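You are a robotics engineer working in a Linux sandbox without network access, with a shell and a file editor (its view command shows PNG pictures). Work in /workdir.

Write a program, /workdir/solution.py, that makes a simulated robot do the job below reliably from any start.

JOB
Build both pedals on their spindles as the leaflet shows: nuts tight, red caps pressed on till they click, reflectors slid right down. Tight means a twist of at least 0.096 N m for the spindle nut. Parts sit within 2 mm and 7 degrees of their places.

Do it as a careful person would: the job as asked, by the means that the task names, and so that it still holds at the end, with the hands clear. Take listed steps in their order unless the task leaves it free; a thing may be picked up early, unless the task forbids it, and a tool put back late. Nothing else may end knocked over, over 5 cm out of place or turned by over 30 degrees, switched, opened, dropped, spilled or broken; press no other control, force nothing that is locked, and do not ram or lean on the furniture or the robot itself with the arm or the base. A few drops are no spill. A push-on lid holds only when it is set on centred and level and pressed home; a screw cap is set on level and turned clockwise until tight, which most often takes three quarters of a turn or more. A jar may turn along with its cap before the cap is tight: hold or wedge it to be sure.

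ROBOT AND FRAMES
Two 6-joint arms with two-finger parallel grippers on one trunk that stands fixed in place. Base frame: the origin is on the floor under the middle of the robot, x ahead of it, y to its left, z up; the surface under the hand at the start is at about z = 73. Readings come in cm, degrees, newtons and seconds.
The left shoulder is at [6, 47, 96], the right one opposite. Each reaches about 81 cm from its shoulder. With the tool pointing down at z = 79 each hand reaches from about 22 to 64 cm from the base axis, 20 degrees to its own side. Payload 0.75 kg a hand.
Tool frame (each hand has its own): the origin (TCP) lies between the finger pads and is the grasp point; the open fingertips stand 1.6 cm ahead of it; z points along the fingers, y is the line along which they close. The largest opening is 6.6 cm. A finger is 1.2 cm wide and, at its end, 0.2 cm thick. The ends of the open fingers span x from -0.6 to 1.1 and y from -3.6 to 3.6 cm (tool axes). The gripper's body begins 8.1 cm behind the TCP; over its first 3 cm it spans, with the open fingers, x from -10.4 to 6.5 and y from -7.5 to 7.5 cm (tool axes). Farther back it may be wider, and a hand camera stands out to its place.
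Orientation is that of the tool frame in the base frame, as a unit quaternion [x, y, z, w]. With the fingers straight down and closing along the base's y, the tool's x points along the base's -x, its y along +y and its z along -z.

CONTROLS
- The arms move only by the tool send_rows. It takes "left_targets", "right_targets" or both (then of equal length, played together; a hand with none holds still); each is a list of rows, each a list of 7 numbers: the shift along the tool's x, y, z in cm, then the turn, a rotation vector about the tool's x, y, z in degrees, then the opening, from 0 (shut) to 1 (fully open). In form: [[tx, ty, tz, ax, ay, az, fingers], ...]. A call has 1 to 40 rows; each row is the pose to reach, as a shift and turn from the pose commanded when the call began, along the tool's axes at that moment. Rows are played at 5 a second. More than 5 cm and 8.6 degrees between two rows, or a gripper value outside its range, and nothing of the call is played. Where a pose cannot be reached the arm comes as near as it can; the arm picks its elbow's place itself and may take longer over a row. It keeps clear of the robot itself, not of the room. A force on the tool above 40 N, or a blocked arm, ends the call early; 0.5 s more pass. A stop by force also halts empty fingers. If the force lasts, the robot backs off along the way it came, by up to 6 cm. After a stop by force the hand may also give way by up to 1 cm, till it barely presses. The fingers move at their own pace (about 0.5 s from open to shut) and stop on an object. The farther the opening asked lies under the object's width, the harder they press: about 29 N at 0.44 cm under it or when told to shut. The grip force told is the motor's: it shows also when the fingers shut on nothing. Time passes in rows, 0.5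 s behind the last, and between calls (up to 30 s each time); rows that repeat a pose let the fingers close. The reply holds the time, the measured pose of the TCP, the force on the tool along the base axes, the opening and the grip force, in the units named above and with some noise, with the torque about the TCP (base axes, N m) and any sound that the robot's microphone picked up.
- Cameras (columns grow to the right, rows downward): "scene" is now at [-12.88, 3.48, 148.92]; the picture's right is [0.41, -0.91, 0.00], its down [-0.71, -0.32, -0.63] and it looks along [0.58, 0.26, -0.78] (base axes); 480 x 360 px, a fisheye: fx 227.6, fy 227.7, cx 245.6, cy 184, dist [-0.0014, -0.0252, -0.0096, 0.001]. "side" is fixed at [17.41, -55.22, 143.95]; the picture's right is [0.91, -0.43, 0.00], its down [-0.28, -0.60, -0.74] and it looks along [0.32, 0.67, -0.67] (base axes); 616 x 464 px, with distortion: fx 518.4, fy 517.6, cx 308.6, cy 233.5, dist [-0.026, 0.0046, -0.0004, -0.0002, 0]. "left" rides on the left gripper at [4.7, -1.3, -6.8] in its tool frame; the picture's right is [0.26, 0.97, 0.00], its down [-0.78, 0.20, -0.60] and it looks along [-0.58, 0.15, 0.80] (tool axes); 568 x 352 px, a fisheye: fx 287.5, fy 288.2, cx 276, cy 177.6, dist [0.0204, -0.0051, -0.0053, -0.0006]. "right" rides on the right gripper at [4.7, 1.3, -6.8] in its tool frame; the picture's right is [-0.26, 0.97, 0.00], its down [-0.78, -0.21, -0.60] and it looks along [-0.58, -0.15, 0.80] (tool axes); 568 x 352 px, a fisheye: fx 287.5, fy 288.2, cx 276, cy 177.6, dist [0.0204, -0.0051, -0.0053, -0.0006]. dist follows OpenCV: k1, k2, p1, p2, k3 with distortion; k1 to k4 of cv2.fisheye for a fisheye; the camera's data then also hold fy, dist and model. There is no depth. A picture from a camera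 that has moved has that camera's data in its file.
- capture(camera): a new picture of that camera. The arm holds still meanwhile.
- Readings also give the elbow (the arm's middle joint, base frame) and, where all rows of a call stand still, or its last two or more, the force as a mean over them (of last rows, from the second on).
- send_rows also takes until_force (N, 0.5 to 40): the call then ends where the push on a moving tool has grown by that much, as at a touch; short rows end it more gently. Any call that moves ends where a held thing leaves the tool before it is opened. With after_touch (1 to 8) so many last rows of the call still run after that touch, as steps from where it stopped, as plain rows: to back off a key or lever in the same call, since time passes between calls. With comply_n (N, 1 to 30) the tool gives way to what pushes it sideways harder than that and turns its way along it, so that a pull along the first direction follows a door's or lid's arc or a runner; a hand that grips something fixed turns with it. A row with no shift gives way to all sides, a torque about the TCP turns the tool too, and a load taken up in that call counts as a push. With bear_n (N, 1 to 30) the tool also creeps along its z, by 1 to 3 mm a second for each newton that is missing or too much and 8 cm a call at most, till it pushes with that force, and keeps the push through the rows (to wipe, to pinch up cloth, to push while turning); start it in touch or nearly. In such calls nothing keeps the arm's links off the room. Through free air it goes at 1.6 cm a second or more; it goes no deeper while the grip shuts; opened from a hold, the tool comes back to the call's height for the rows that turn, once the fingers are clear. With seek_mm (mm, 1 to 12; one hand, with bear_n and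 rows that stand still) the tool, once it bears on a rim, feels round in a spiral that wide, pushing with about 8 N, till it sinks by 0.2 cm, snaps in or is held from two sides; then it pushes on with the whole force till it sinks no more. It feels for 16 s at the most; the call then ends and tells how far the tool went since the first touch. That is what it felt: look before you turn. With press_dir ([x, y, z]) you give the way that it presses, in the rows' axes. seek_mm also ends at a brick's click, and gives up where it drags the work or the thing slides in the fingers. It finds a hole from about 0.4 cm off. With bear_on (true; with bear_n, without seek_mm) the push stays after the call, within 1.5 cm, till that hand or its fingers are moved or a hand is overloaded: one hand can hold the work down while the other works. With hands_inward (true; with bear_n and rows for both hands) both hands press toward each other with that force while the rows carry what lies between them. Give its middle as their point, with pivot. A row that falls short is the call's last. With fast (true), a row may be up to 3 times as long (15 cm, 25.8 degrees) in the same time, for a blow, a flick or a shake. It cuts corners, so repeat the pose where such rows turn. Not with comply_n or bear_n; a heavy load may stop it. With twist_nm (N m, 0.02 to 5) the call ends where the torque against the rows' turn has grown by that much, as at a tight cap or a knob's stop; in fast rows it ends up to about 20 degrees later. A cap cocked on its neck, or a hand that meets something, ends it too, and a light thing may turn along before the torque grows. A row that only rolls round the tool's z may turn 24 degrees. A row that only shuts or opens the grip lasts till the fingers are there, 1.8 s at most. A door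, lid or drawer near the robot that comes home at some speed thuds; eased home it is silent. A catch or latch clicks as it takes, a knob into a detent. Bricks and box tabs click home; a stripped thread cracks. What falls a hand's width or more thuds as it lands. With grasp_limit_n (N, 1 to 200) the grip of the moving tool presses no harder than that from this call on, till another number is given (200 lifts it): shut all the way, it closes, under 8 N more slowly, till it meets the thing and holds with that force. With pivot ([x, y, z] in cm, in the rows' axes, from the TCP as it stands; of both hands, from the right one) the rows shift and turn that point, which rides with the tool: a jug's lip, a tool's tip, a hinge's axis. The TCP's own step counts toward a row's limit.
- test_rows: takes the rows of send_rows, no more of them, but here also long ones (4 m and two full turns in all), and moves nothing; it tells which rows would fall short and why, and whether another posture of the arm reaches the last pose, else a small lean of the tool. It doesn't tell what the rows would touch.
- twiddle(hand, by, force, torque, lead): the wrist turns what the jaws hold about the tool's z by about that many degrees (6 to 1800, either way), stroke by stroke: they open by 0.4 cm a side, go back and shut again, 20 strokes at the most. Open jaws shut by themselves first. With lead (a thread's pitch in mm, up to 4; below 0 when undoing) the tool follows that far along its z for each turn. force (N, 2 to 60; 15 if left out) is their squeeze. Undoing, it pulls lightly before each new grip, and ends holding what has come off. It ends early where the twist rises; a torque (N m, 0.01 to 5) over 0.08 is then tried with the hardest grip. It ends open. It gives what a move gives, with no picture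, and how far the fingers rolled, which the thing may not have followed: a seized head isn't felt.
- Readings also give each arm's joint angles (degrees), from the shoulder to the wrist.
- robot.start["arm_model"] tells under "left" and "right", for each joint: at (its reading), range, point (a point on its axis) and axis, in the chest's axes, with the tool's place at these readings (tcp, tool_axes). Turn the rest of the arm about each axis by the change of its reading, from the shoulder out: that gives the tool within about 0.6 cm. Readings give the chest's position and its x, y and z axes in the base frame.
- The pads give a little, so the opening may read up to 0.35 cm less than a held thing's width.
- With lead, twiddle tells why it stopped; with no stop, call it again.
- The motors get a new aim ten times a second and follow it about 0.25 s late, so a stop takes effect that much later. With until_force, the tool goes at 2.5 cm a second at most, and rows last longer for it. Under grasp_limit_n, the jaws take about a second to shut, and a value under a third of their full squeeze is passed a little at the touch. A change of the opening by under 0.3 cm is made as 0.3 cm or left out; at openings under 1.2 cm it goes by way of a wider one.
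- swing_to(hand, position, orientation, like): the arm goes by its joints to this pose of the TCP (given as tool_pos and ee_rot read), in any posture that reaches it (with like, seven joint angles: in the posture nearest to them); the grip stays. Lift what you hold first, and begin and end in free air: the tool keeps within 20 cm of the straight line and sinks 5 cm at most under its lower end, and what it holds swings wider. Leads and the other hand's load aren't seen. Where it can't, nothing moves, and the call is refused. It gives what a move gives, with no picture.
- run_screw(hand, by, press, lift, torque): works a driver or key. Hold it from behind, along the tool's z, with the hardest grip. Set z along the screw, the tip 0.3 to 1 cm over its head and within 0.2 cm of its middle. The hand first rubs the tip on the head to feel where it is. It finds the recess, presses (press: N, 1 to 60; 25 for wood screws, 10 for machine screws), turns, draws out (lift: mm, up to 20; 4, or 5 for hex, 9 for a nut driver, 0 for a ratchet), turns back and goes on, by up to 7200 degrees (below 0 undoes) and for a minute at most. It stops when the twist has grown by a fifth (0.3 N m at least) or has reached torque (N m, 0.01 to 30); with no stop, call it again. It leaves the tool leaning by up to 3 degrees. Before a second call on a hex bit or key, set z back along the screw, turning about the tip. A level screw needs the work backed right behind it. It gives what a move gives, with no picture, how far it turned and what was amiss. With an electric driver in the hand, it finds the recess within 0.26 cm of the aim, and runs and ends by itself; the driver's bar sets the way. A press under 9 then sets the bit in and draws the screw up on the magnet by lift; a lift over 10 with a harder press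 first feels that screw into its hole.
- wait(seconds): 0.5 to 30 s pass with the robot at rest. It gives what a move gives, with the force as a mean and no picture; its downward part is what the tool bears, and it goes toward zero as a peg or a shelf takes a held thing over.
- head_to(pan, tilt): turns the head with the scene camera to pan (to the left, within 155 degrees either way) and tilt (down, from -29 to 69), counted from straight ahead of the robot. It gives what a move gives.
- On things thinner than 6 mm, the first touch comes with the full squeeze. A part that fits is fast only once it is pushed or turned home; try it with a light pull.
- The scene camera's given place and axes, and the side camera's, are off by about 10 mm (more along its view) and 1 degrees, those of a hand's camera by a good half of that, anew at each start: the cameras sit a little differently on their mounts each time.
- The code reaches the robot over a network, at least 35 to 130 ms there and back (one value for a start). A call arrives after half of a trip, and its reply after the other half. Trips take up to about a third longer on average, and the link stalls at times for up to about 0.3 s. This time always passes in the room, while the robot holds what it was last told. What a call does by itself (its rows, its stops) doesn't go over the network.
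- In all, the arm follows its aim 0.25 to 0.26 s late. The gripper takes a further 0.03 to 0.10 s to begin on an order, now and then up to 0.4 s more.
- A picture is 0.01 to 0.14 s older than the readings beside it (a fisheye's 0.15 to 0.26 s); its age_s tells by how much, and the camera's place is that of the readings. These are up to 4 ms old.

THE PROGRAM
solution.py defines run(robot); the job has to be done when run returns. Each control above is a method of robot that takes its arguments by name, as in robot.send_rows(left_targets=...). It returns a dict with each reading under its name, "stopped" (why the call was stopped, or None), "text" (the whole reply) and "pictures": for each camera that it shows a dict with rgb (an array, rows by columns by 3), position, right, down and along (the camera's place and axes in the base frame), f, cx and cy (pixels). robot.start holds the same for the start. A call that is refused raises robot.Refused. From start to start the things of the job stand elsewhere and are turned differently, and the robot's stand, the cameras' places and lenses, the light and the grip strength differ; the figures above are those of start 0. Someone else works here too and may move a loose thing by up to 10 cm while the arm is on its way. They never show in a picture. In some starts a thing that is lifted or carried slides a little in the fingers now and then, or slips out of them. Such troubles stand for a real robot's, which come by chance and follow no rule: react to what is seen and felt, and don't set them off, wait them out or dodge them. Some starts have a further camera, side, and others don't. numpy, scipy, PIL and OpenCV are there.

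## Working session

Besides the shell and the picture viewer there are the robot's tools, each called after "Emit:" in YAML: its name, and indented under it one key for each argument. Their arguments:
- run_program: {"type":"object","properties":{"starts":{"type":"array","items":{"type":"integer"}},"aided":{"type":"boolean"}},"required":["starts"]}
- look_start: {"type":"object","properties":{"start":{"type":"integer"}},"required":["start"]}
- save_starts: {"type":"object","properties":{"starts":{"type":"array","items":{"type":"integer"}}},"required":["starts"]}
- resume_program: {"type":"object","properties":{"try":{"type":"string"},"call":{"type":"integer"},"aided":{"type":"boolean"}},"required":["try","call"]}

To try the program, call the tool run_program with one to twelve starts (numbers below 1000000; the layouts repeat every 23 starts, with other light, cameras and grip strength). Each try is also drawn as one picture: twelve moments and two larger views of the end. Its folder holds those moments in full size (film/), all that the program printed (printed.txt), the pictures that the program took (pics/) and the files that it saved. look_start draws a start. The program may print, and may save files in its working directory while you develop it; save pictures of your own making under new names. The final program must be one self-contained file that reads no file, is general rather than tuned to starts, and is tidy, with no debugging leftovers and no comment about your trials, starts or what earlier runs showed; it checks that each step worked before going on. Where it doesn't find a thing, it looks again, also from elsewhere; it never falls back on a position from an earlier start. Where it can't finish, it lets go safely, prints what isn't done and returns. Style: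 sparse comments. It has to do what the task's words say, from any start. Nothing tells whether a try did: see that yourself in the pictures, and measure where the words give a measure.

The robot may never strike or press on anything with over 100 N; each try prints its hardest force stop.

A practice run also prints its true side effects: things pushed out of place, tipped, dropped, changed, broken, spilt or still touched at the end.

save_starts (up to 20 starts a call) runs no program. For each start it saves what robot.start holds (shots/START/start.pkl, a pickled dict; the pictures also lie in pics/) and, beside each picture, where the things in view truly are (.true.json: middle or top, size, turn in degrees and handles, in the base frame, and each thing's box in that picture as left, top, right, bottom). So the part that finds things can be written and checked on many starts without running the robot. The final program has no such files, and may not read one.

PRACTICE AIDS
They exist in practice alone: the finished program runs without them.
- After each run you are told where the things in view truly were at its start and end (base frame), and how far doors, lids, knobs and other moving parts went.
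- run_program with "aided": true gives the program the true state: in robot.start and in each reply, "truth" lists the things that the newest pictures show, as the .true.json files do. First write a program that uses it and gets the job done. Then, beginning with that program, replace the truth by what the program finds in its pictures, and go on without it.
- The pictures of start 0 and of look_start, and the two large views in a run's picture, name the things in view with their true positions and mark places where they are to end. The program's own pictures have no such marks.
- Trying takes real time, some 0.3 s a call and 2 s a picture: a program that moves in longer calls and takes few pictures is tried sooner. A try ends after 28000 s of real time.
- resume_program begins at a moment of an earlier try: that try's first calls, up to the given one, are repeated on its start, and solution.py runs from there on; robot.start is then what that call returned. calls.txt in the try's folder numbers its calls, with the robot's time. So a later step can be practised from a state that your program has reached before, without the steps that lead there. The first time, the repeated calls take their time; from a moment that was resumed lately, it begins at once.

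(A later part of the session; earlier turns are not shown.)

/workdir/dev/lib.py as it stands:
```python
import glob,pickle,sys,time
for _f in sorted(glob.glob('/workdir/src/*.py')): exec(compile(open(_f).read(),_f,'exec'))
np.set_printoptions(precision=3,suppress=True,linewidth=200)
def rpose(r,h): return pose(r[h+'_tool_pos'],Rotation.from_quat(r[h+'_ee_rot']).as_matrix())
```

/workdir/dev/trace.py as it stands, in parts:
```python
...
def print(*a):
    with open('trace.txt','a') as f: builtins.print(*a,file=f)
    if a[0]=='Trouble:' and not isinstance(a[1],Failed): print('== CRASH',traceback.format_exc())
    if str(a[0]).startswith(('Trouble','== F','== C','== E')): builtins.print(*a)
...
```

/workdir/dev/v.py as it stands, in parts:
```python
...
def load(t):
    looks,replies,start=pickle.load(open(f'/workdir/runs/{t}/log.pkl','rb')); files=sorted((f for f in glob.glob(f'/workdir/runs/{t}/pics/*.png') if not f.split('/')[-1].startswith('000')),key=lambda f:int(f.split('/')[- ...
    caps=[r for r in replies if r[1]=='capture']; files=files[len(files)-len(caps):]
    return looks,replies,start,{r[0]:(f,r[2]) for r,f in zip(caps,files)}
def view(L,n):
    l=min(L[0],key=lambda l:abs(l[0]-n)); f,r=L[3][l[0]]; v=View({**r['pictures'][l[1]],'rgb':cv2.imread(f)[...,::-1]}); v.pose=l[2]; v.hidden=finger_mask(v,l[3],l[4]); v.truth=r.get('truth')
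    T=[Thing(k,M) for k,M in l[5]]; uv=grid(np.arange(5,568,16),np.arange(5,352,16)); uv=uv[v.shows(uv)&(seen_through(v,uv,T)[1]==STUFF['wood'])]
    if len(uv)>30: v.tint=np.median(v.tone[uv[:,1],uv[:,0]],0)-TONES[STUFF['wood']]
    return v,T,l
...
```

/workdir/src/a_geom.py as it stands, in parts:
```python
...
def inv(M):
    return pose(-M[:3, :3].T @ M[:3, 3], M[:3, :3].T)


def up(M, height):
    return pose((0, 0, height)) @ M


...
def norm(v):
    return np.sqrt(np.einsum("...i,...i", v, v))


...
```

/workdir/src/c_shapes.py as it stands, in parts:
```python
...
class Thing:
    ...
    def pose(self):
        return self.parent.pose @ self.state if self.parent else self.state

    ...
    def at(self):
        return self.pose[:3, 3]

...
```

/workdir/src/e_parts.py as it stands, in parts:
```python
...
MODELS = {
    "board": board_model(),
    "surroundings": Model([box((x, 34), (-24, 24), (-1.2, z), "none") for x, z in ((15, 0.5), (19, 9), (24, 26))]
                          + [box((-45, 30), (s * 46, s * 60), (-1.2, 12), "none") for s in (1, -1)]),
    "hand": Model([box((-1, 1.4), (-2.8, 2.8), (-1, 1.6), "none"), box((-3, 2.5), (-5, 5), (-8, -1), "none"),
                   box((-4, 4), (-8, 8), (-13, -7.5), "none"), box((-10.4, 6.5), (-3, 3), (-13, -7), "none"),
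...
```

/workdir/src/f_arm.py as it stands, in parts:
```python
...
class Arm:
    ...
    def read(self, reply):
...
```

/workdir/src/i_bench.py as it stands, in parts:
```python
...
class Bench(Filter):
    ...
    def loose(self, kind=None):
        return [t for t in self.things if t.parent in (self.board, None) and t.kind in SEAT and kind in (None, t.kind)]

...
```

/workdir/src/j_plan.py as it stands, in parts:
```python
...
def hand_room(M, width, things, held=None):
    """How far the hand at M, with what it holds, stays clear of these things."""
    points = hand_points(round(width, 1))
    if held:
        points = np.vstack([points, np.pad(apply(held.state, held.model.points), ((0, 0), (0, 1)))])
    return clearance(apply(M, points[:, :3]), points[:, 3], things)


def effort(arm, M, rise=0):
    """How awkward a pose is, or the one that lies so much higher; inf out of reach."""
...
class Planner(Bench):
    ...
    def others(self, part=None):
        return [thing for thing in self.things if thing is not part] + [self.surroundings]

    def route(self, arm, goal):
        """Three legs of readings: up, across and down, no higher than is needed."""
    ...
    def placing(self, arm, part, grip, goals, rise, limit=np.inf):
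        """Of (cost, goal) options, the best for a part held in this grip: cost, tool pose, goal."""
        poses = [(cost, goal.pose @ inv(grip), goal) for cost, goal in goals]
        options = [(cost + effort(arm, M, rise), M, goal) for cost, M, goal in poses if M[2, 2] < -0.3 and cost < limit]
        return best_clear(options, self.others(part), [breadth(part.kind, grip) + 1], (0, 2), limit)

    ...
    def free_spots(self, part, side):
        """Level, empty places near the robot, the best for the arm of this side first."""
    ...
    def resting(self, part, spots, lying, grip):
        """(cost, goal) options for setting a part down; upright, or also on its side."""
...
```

```bash
cd /workdir; awk '/^== 6 /,/^== 7 /' runs/049_start5/trace.txt | grep -av "    push" | sed -e 's/F\[.*//' | cut -c1-150 | head -42; awk '/^== 6 /,/^== 7 /' runs/049_start5/trace.txt | grep -a " sink" | awk '{printf "%s ",$3}'; echo;  awk '/^== 6 /,/^== 7 /' runs/049_start5/trace.txt | grep -av "    push" | sed -e 's/F\[.*//' | cut -c1-150 | tail -10
```

```text
== 6 the right bearing call 507 cpu 6
507 pick ('bea[  9.8  -16.63   0.8 ] t[ 0. -0.] y90', 'right', 'tilt 15 az -130 flip 1 open 3.7')
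514   look r b0.85 h0.61 1.00 bea[  9.8  -16.64   0.79] t[ 0. -0.] y90 [err[-0.1 -0.  -0. ] T0 z0.8 Y-90]
517   look r b0.76 h0.60 1.00 bea[  9.8  -16.64   0.79] t[ 0. -0.] y90 [err[-0.1 -0.  -0. ] T0 z0.8 Y-90]
524   look r b0.91 h0.61 1.00 bea[  9.81 -16.64   0.79] t[ 0. -0.] y90 [err[-0.1 -0.  -0. ] T0 z0.8 Y-90]
527   attach 1.77
530   look r b0.92 h0.60 1.00 bea[ 10.01 -16.62   3.46] t[-0. -0.] y90 [err[-0.1 -0.1 -0. ] T0 z3.5 Y-93] in[-0.02 -0.01  1.6 ]
537   look r b0.88 h0.91 1.00 bea[ 0.16 -6.14 11.67] t[-0. -0.] y70 [err[-0.  -0.   0.1] T0 z11.6 Y-113] in[-0.02 -0.01  1.61]
541   look r b0.85 h0.89 1.00 bea[ 0.1  -6.32 11.37] t[-0.  0.] y70 [err[-0.  -0.   0.1] T1 z11.3 Y-113] in[-0.02 -0.01  1.61]
547   look r b0.88 h0.88 1.00 bea[-0.01 -6.33 10.95] t[-0.  0.] y70 [err[-0. -0.  0.] T0 z10.9 Y-113] in[-0.02 -0.01  1.62]
562   sink 0.15 off[0 0] at[0.01 0.08] 
571   sink 0.50 off[0 0] at[0.06 0.08] 
576   look r b0.87 h0.89 1.00 bea[-0.05 -6.2  11.48] t[-0. -0.] y70 [err[-0.1  0.  -0. ] T0 z11.4 Y-113] in[-0.02 -0.01  1.62]
587   sink 0.14 off[0.08 0.  ] at[0.07 0.14] 
597   sink 0.11 off[-0.08  0.  ] at[-0.06  0.1 ] 
604   sink 0.11 off[0.04 0.07] at[0.02 0.08] 
614   sink 0.16 off[-0.04 -0.07] at[0.   0.03] 
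617   look r b0.88 h0.87 1.00 bea[ 0.09 -6.26 11.18] t[-0. -1.] y70 [err[-0.  0. -0.] T1 z11.1 Y-113] in[-0.03 -0.01  1.62]
623   sink 0.15 off[-0.04  0.07] at[0.02 0.14] 
634   sink 0.14 off[ 0.04 -0.07] at[0.02 0.06] 
644   sink 0.17 off[0.13 0.07] at[0.11 0.11] 
655   sink 0.17 off[-0.13 -0.08] at[-0.06  0.01] 
658   look r b0.85 h0.88 1.00 bea[ 0.07 -6.3  11.21] t[-0. -1.] y70 [err[-0.  0.  0.] T1 z11.2 Y-113] in[-0.03 -0.01  1.62]
669   sink 0.13 off[0.   0.15] at[0.04 0.17] 
675   sink 0.20 off[-0.   -0.15] at[ 0.03 -0.05] 
686   sink 0.12 off[-0.13  0.07] at[-0.06  0.11] 
695   sink 0.22 off[ 0.13 -0.08] at[0.22 0.09] 
698   look r b0.89 h0.88 1.00 bea[ 0.06 -6.24 11.23] t[ 0. -1.] y69 [err[-0.   0.1  0. ] T2 z11.1 Y-113] in[-0.01 -0.01  1.59]
Trouble: a bearing does not go down
702 lose bearing
707   look r b0.91 h0.47 - bea[ 0.14 -6.04 11.29] t[ 0. -1.] y70 [err[0.  0.2 0.8] T13 z10.3 Y-112]
710   look r b0.92 h0.88 - bea[ 0.14 -6.04 11.29] t[ 0. -1.] y70 [err[0.  0.2 0.8] T13 z10.3 Y-112]
713   look r b0.97 h0.76 - bea[ 0.14 -6.04 11.29] t[ 0. -1.] y70 [err[0.  0.2 0.8] T13 z10.3 Y-112]
713   recover ['cap[ -4.57 -21.88  -0.02] t[-0.  0.] y-1 [err[-0.2  0.  -0. ] T0 z0.0 Y-49]', 'cap[-7.37 21.3  -1.19] t[-0. -0.] y-1 [err[0.1 0.1 0. ]
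713 lose bearing
716   look r b0.86 h0.47 - bea[ 0.02 -6.2  10.5 ] t[10.  3.] y-0 [err[-0.  0. -0.] T13 z10.3 Y-112]
720   look r b0.93 h0.90 - bea[ 0.02 -6.2  10.5 ] t[10.  3.] y-0 [err[-0.  0. -0.] T13 z10.3 Y-112]
724   look r b0.93 h0.77 - bea[ 0.02 -6.2  10.5 ] t[10.  3.] y-0 [err[-0.  0. -0.] T13 z10.3 Y-112]
724   recover ['cap[ -4.57 -21.88  -0.02] t[0. 0.] y-1 [err[-0.2  0.  -0. ] T0 z0.0 Y-49]', 'cap[-7.38 21.3  -1.19] t[-0. -0.] y-1 [err[0.1 0.1 0. ] T
724 pick ('bea[ 0.03 -6.2  10.49] t[10.  3.] y-0', 'right', 'tilt 10 az -150 flip 1 open 3.7')
727   look r b0.83 h0.85 1.00 bea[ 0.01 -6.23 10.53] t[10.  3.] y-0 [err[-0. -0.  0.] T13 z10.3 Y-112]
730   look r b0.86 h0.87 1.00 bea[ 0.01 -6.22 10.55] t[10.  3.] y-0 [err[-0. -0.  0.] T13 z10.3 Y-112]
0.15 0.50 0.14 0.11 0.11 0.16 0.15 0.14 0.17 0.17 0.13 0.20 0.12 0.22 0.17 0.15 0.17 0.19 0.18 0.22 0.19 0.19 0.18 0.26 0.18 0.15 0.17 0.14 0.23 0.21 0.36 0.24 0.20 0.26 0.23 0.23 0.34 0.27 0.33 0.42 0.27 0.40 0.08 0.14 0.15 0.26 0.14 0.15 0.17 0.17 0.29 0.19 0.15 0.20 0.28 0.17 0.27 0.06 0.16 0.14 0.30 0.14 0.28 0.13 0.13 0.24 0.20 0.18 0.13 0.31 0.18 0.29 
1484 lose bearing
1489   look r b0.85 h0.65 - bea[ 0.06 -6.16 11.34] t[0. 0.] y10 [err[-0.   0.   0.7] T15 z10.2 Y-72]
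1492   look r b0.93 h0.67 - bea[ 0.06 -6.16 11.34] t[0. 0.] y10 [err[-0.   0.   0.7] T15 z10.2 Y-72]
1496   look r b0.93 h0.76 - bea[ 0.06 -6.16 11.34] t[0. 0.] y10 [err[-0.   0.   0.7] T15 z10.2 Y-72]
1496   recover ['cap[ -4.54 -21.87  -0.02] t[0. 0.] y-1 [err[-0.2 -0.1 -0. ] T0 z0.0 Y-49]', 'cap[-7.37 21.31 -1.18] t[-0. -0.] y-1 [err[0. 0. 0.] T0 
1496 approach bea[ 0.   -6.2  10.51] t[0. 0.] y0
1499   look r b0.91 h0.71 0.82 bea[ 0.04 -6.22 10.5 ] t[ 1. -0.] y0 [err[-0.1 -0.  -0.1] T15 z10.2 Y-72]
1502   look r b0.93 h0.76 0.88 bea[ 0.05 -6.21 10.48] t[ 1. -0.] y0 [err[-0.  -0.  -0.1] T15 z10.2 Y-72]
1529   look r b0.91 h0.96 0.94 bea[-0.05 -6.21  9.17] t[-0. -0.] y0 [err[-0.1 -0.  -0. ] T0 z9.2 Y-71]
== 7 the left nut call 1529 cpu 26
```

```bash
cd /workdir/dev; export OMP_NUM_THREADS=1; cat > ck.py <<'E'
# load a checkpoint into lib's namespace; at(job,TRY,call) sets things and arm as at that look
from v import *
import lib
class U(pickle.Unpickler):
    def persistent_load(s,p): return getattr(lib,p[1]) if p[0]=='g' else MODELS[p[1]] if p[0]=='m' else None
def ck(t,i): return U(open(f'/workdir/runs/{t}/ck{i}.pkl','rb')).load()[0]
E
cat > /tmp/t.py <<'E'
from ck import *
j=ck('049_start5',6); L=load('049_start5'); v,T,l=view(L,698); a=j.arms[1]
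a.read(next(r for n,k,r in L[1] if n==696)); p=j.loose('bearing')[0]
th=min((x for x in T if x.kind=='bearing'),key=lambda x:norm(x.middle-v.pose[:3,3]))
p.parent=a; p.state=inv(a.pose)@th.pose; a.held=p; print(p.state[:3,3],a.q)
for first in (0,6,18):
    spots=j.free_spots(p,a.side)[first:first+12]; g=j.resting(p,spots,True,p.state); pl=j.placing(a,p,p.state,g,2.5); print(len(spots),pl and pl[0],[s[1] for s in spots[:3]])
    if pl:
        try: j.route(a,up(pl[1],2.5))
        except Failed as e: print(e)
    else:
        o=sorted([(c+effort(a,G.pose@inv(p.state),2.5),hand_room(G.pose@inv(p.state),2.9,j.others(p))) for c,G in g if (G.pose@inv(p.state))[2,2]<-.3])[:80]; print(np.array(o)[::10])
E
PYTHONPATH=. python /tmp/t.py
```

```text
Traceback (most recent call last):
  File "/tmp/t.py", line 1, in <module>
    from ck import *
  File "/workdir/dev/ck.py", line 2, in <module>
    from v import *
  File "/workdir/dev/v.py", line 2, in <module>
    from pm import *
  File "/workdir/dev/pm.py", line 1, in <module>
    from lib import *
  File "/workdir/dev/lib.py", line 2, in <module>
    for _f in sorted(glob.glob('/workdir/src/*.py')): exec(compile(open(_f).read(),_f,'exec'))
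                                                      ~~~~^^^^^^^^^^^^^^^^^^^^^^^^^^^^^^^^^^^^
  File "/workdir/src/a_geom.py", line 14, in <module>
    import cv2
ModuleNotFoundError: No module named 'cv2'
```

```bash
cd /workdir; which python python3; echo $PYTHONPATH; python -c "import cv2; print(cv2.__version__)"; ls; ls src dev; wc -l src/*
```

```text
/bin/python
/bin/python3
4.12.0
dev
old
pics
runs
shots
solution.py
src
start0
dev:
__pycache__
ba.py
bb.py
bb2.py
ck.py
cm.py
cover.py
dump.py
e1.py
e2.py
e3.py
e4.py
e5.py
e6.py
e7.py
ed.py
fake.py
kin.py
layouts.py
lib.py
m.py
mk.sh
mm.py
mont.py
pm.py
pp.py
r.py
show41.py
show41b.py
show41c.py
t.py
trace.py
v.py
yaw.py
zoom.py

src:
a_geom.py
b_view.py
c_shapes.py
d_fingers.py
e_parts.py
f_arm.py
g_filter.py
h_find.py
i_bench.py
j_plan.py
k_hands.py
l_job.py
   128 src/a_geom.py
   113 src/b_view.py
   204 src/c_shapes.py
    62 src/d_fingers.py
    57 src/e_parts.py
   199 src/f_arm.py
   108 src/g_filter.py
   120 src/h_find.py
   272 src/i_bench.py
   218 src/j_plan.py
   226 src/k_hands.py
   397 src/l_job.py
  2104 total
```

```bash
cd /workdir; cat src/k_hands.py
```

```text
PARK = (30, 32, 100, 25, 10)
SURVEY = [(50, 8, 96, -20, 30), (58, 16, 96, -20, 30), (58, 36, 96, -20, 30), (42, 32, 96, -20, 40), (42, 8, 96, 40, 30)]
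# Where a part is tried next when it catches on its way down.
PECKS = [(0, 0), (0, 0)] + [r * rz(a)[:2, 0] for r, turn in ((0.08, 0), (0.15, 30))
                            for a in turn + np.array([0, 180, 60, 240, 120, 300])]


class Hands(Planner):
    """Moves, finds, picks up and sets down."""

    def travel(self, arm, goal):
        for path, speed in zip(self.route(arm, goal), (2.5, 4, 2)):
            if np.abs(path[-1] - arm.q).max() > 0.6:
                arm.follow(path, speed)
        arm.sync()

    def park(self, arm):
        if norm(arm.pose[:3, 3] - station(arm, *PARK)[:3, 3]) > 3:
            self.travel(arm, station(arm, *PARK))

    def use(self, arm):
        """Clears the room for this arm."""
        for other in self.arms:
            if other is not arm:
                self.park(other)
        return arm

    def views(self, arm, poses):
        views = []
        for M in poses:
            self.travel(self.use(arm), M)
            views.append(self.look(arm))
        return views

    def views_of(self, place, distance, count, slant=30):
        for arm in sorted(self.arms, key=lambda arm: norm(place - arm.shoulder)):
            arm.opening = max(arm.opening, 4)
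            poses = self.vantages(arm, place, distance, count, slant)
            if poses:
                return self.views(arm, poses)
        return []

    def survey(self, arm, shift=0):
        arm.opening = OPENING
        return self.views(arm, [station(arm, x - shift, y + shift, *rest) for x, y, *rest in SURVEY])

    def search(self, part):
        """Looks for a lost part where it was last, then everywhere."""
        place, perch = part.middle * [1, 1, 0] + EZ * (TABLE + 2), self.perch(part)
        rounds = [] if perch is None else [(apply(perch, TIP * EZ), 7.5, 3), (apply(perch, TIP * EZ), 6, 5, 60)]
        for looks in rounds + [(place, 15, 2), (place, 12, 3, 55)]:
            if part in self.lost:
                self.recover(self.views_of(*looks))
        for shift, arm in itertools.product((0, 5), sorted(self.arms, key=lambda arm: norm(place - arm.shoulder))):
            if part in self.lost:
                self.recover(self.survey(arm, shift))
        if part in self.lost:
            raise Failed(f"a {part.kind} is nowhere to be seen")

    def examine(self, part):
        """Looks closely at a part whose way of lying is in doubt."""
        if part.kind == "cap" or part.axis[2] < 0.99 or len(self.levels(part.at, 1.6)) > 1 and part.kind == "nut":
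            place = part.middle
            self.lose(part)
            self.recover(self.views_of(place, 7.5, 3))
            if part in self.lost:
                self.search(part)

    def confirm(self, arm, part):
        """Takes a look and makes sure that the part still lies as it did."""
        before = part.pose
        view = self.look(arm)
        turned = norm(rotvec(part.pose[:3, :3] @ before[:3, :3].T)) > 15
        if part in self.lost or norm(part.at - before[:3, 3]) > 1.5 or turned:
            raise Failed(f"a {part.kind} has been moved")
        if not self.agrees(view, part):
            self.lose(part)
            raise Failed(f"a {part.kind} does not lie as it seemed to")

    def pick(self, part, arm, M, frame, opening):
        """Closes the tool at M on a part that lies at frame, and lifts it."""
        if frame[:3, 2] @ part.axis < 0:
            self.place(part, self.board, inv(self.board.pose) @ frame, ASKEW)
        grip = inv(M) @ frame
        over = max(np.max(apply(frame, part.model.points)[:, 2]) - np.min(apply(M, CORNERS)[:, 2]), 1.1)
        self.use(arm).opening = opening
        self.travel(arm, raised(arm, M, M[2, 3] + over + 2.2))
        self.confirm(arm, part)
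        arm.slide(up(part.pose @ inv(grip), over + 0.7))
        self.confirm(arm, part)
        arm.settle(up(part.pose @ inv(grip), over + 0.4), FINGERTIP, 0.1, 0.3, 4)
        for rise in np.arange(over, 0.2, -0.4):
            arm.nudge(up(part.pose @ inv(grip), rise), FINGERTIP)
        self.confirm(arm, part)
        if arm.settle(part.pose @ inv(grip), FINGERTIP, 0.08, 0.1, 6) > 0.35:
            raise Failed(f"the fingers do not get down to a {part.kind}")
        arm.jaws(0, grasp_limit_n=GRIP[part.kind][2])
        if abs(arm.width + 0.15 - breadth(part.kind, grip)) > 0.35:
            self.lose(part)
            raise Failed(f"the grip on a {part.kind} is not right")
        self.attach(arm, part)
        arm.slide(up(arm.pose, 2.5))
        self.check_grip(arm)

    def attach(self, arm, part):
        """The jaws have drawn the part to their middle and squared it up."""
        state = inv(arm.pose) @ part.pose
        point = apply(state, apply(inv(state), FINGERTIP - 0.3 * EZ) * EZ)
        closing = np.round(state[1, :3]) if part.kind == "reflector" else state[1, :3] * [1, 1, 0]
        squared = pose(point * [1, 0, 1], swing(state[:3, :3] @ closing, EY)) @ pose(-point) @ state
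        self.place(part, arm, squared, (0, 0, 0, 0, 0, 3 * (part.kind == "body")))
        self.loosen(part, (0.1, 0.02, 0.08, 0.5, 1.5, 0.5), arm.pose @ pose(point))
        arm.held = part

    def check_grip(self, arm):
        part = arm.held
        if arm.width < 0.25:
            raise Failed(f"a {part.kind} has slipped out")
        if not self.agrees(self.look(arm), part):
            raise Failed(f"a {part.kind} has shifted in the fingers")

    def release(self, arm, parent, state, spread):
        """Lets go of the part, which then sits at this pose on its new parent, and rises clear of it."""
        part = arm.held
        over = np.max(apply(part.pose, part.model.points)[:, 2]) - np.min(apply(arm.pose, CORNERS)[:, 2])
        arm.jaws(arm.width + 1.2)
        arm.held = None
        self.place(part, parent, state, spread)
        arm.slide(up(arm.pose, over + 1.5))

    def sink(self, arm, goal, floor, offset=(0, 0)):
        """Lowers the held part toward a goal under a light push. Returns the height over it at which it stays."""
        part = arm.held
        heights = [part.at[2] - goal.at[2]]
        while heights[-1] > floor and (len(heights) < 4 or heights[-4] - heights[-1] > 0.07):
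            target = pose((*offset, heights[-1] - 0.25)) @ goal.pose @ inv(part.state)
            arm.nudge(target, part.state[:3, 3], np.zeros(6))
            heights.append(part.at[2] - goal.at[2])
        return heights[-1]

    def hover(self, arm, goal, height, offset=(0, 0), tries=8):
        part = arm.held
        arm.settle(pose((*offset, height)) @ goal.pose @ inv(part.state), part.state[:3, 3], 0.05, 0.15, tries)

    def carry(self, arm, goals, rise):
        """Brings the held part over the best of the goals, and returns that one."""
        part = arm.held
        plan = self.placing(arm, part, part.state, goals, rise)
        if not plan:
            raise Failed(f"a {part.kind} is held the wrong way")
        self.travel(arm, up(plan[1], rise))
        self.check_grip(arm)
        return plan[2]

    def set_down(self, arm, goals):
        part = arm.held
        goal = self.carry(arm, goals, 2.5)
        arm.slide(up(goal.pose @ inv(part.state), 0.35))
        self.sink(arm, goal, -0.05)
        M = pose(goal.at, swing(goal.axis, EZ) @ goal.pose[:3, :3]) if goal.axis[2] > 0.5 else goal.pose
        M[2, 3] = self.ground(goal.middle[None])[0] - np.min(part.model.points @ M[2, :3])
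        self.release(arm, self.board, inv(self.board.pose) @ M, AT_REST)
        self.look(arm)

    def restage(self, part, side):
        """Moves a part to a free place where the arm of this side can take it, and rights it as far as one grip can."""
        spots = self.free_spots(part, side)
        for some in (spots[:4], spots[4:60:6]):
            goals = functools.partial(self.resting, part, some, part.axis[2] < -0.5)
            plan = self.transfer(part, goals, 2.5)
            if plan:
                self.pick(part, *plan)
                return self.set_down(plan[0], goals(part.state))
        raise Failed(f"a {part.kind} lies where no hand can take it")

    def fetch(self, part, side, goals, rise):
        """Takes a part so that it can go to one of the goals. Returns the arm that holds it."""
        for turn in range(4):
            if part in self.lost:
                self.search(part)
            self.examine(part)
            plan = self.transfer(part, lambda grip: goals, rise, 8 + 3 * turn)
            if plan:
                self.pick(part, *plan)
                return plan[0]
            self.restage(part, side)
        raise Failed(f"there is no good grip on a {part.kind}")

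    def insert(self, arm, goals, entry, enough):
        """Brings the held part over a goal, and down from the entry's height till it is there or near enough."""
        part = arm.held
        goal = self.carry(arm, goals, entry + 1)
        for height in (entry + 0.5, entry + 0.25):
            self.hover(arm, goal, height)
            self.check_grip(arm)
        height, misses = entry, 0
        while misses < len(PECKS):
            self.hover(arm, goal, height + 0.25, PECKS[misses], 6)
            before, height = height, self.sink(arm, goal, 0.05, PECKS[misses])
            if height <= 0.05 or height + norm((part.at - goal.at)[:2]) < enough:
                return goal
            if height < before - 0.5 or misses % 4 == 1:
                self.hover(arm, goal, height + 0.3, tries=3)
                self.check_grip(arm)
            misses = 0 if height < before - 0.5 else misses + 1
        raise Failed(f"a {part.kind} does not go down")

    def make_safe(self):
        """After trouble: sets down what is held, notes what has fallen, and opens the hands."""
        for arm in self.arms:
            for first in (0, 6, 18):
                with contextlib.suppress(Failed):
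                    arm.rest(4)
                    if arm.held and arm.width > 0.25:
                        spots = self.free_spots(arm.held, arm.side)[first:first + 12]
                        self.set_down(arm, self.resting(arm.held, spots, True, arm.held.state))
                    break
            if arm.held:
                part, arm.held = arm.held, None
                self.put(part, part.pose, AT_REST)
                self.lose(part)
            if not arm.opening:
                with contextlib.suppress(Failed):
                    arm.jaws(arm.width + 1.2)
```

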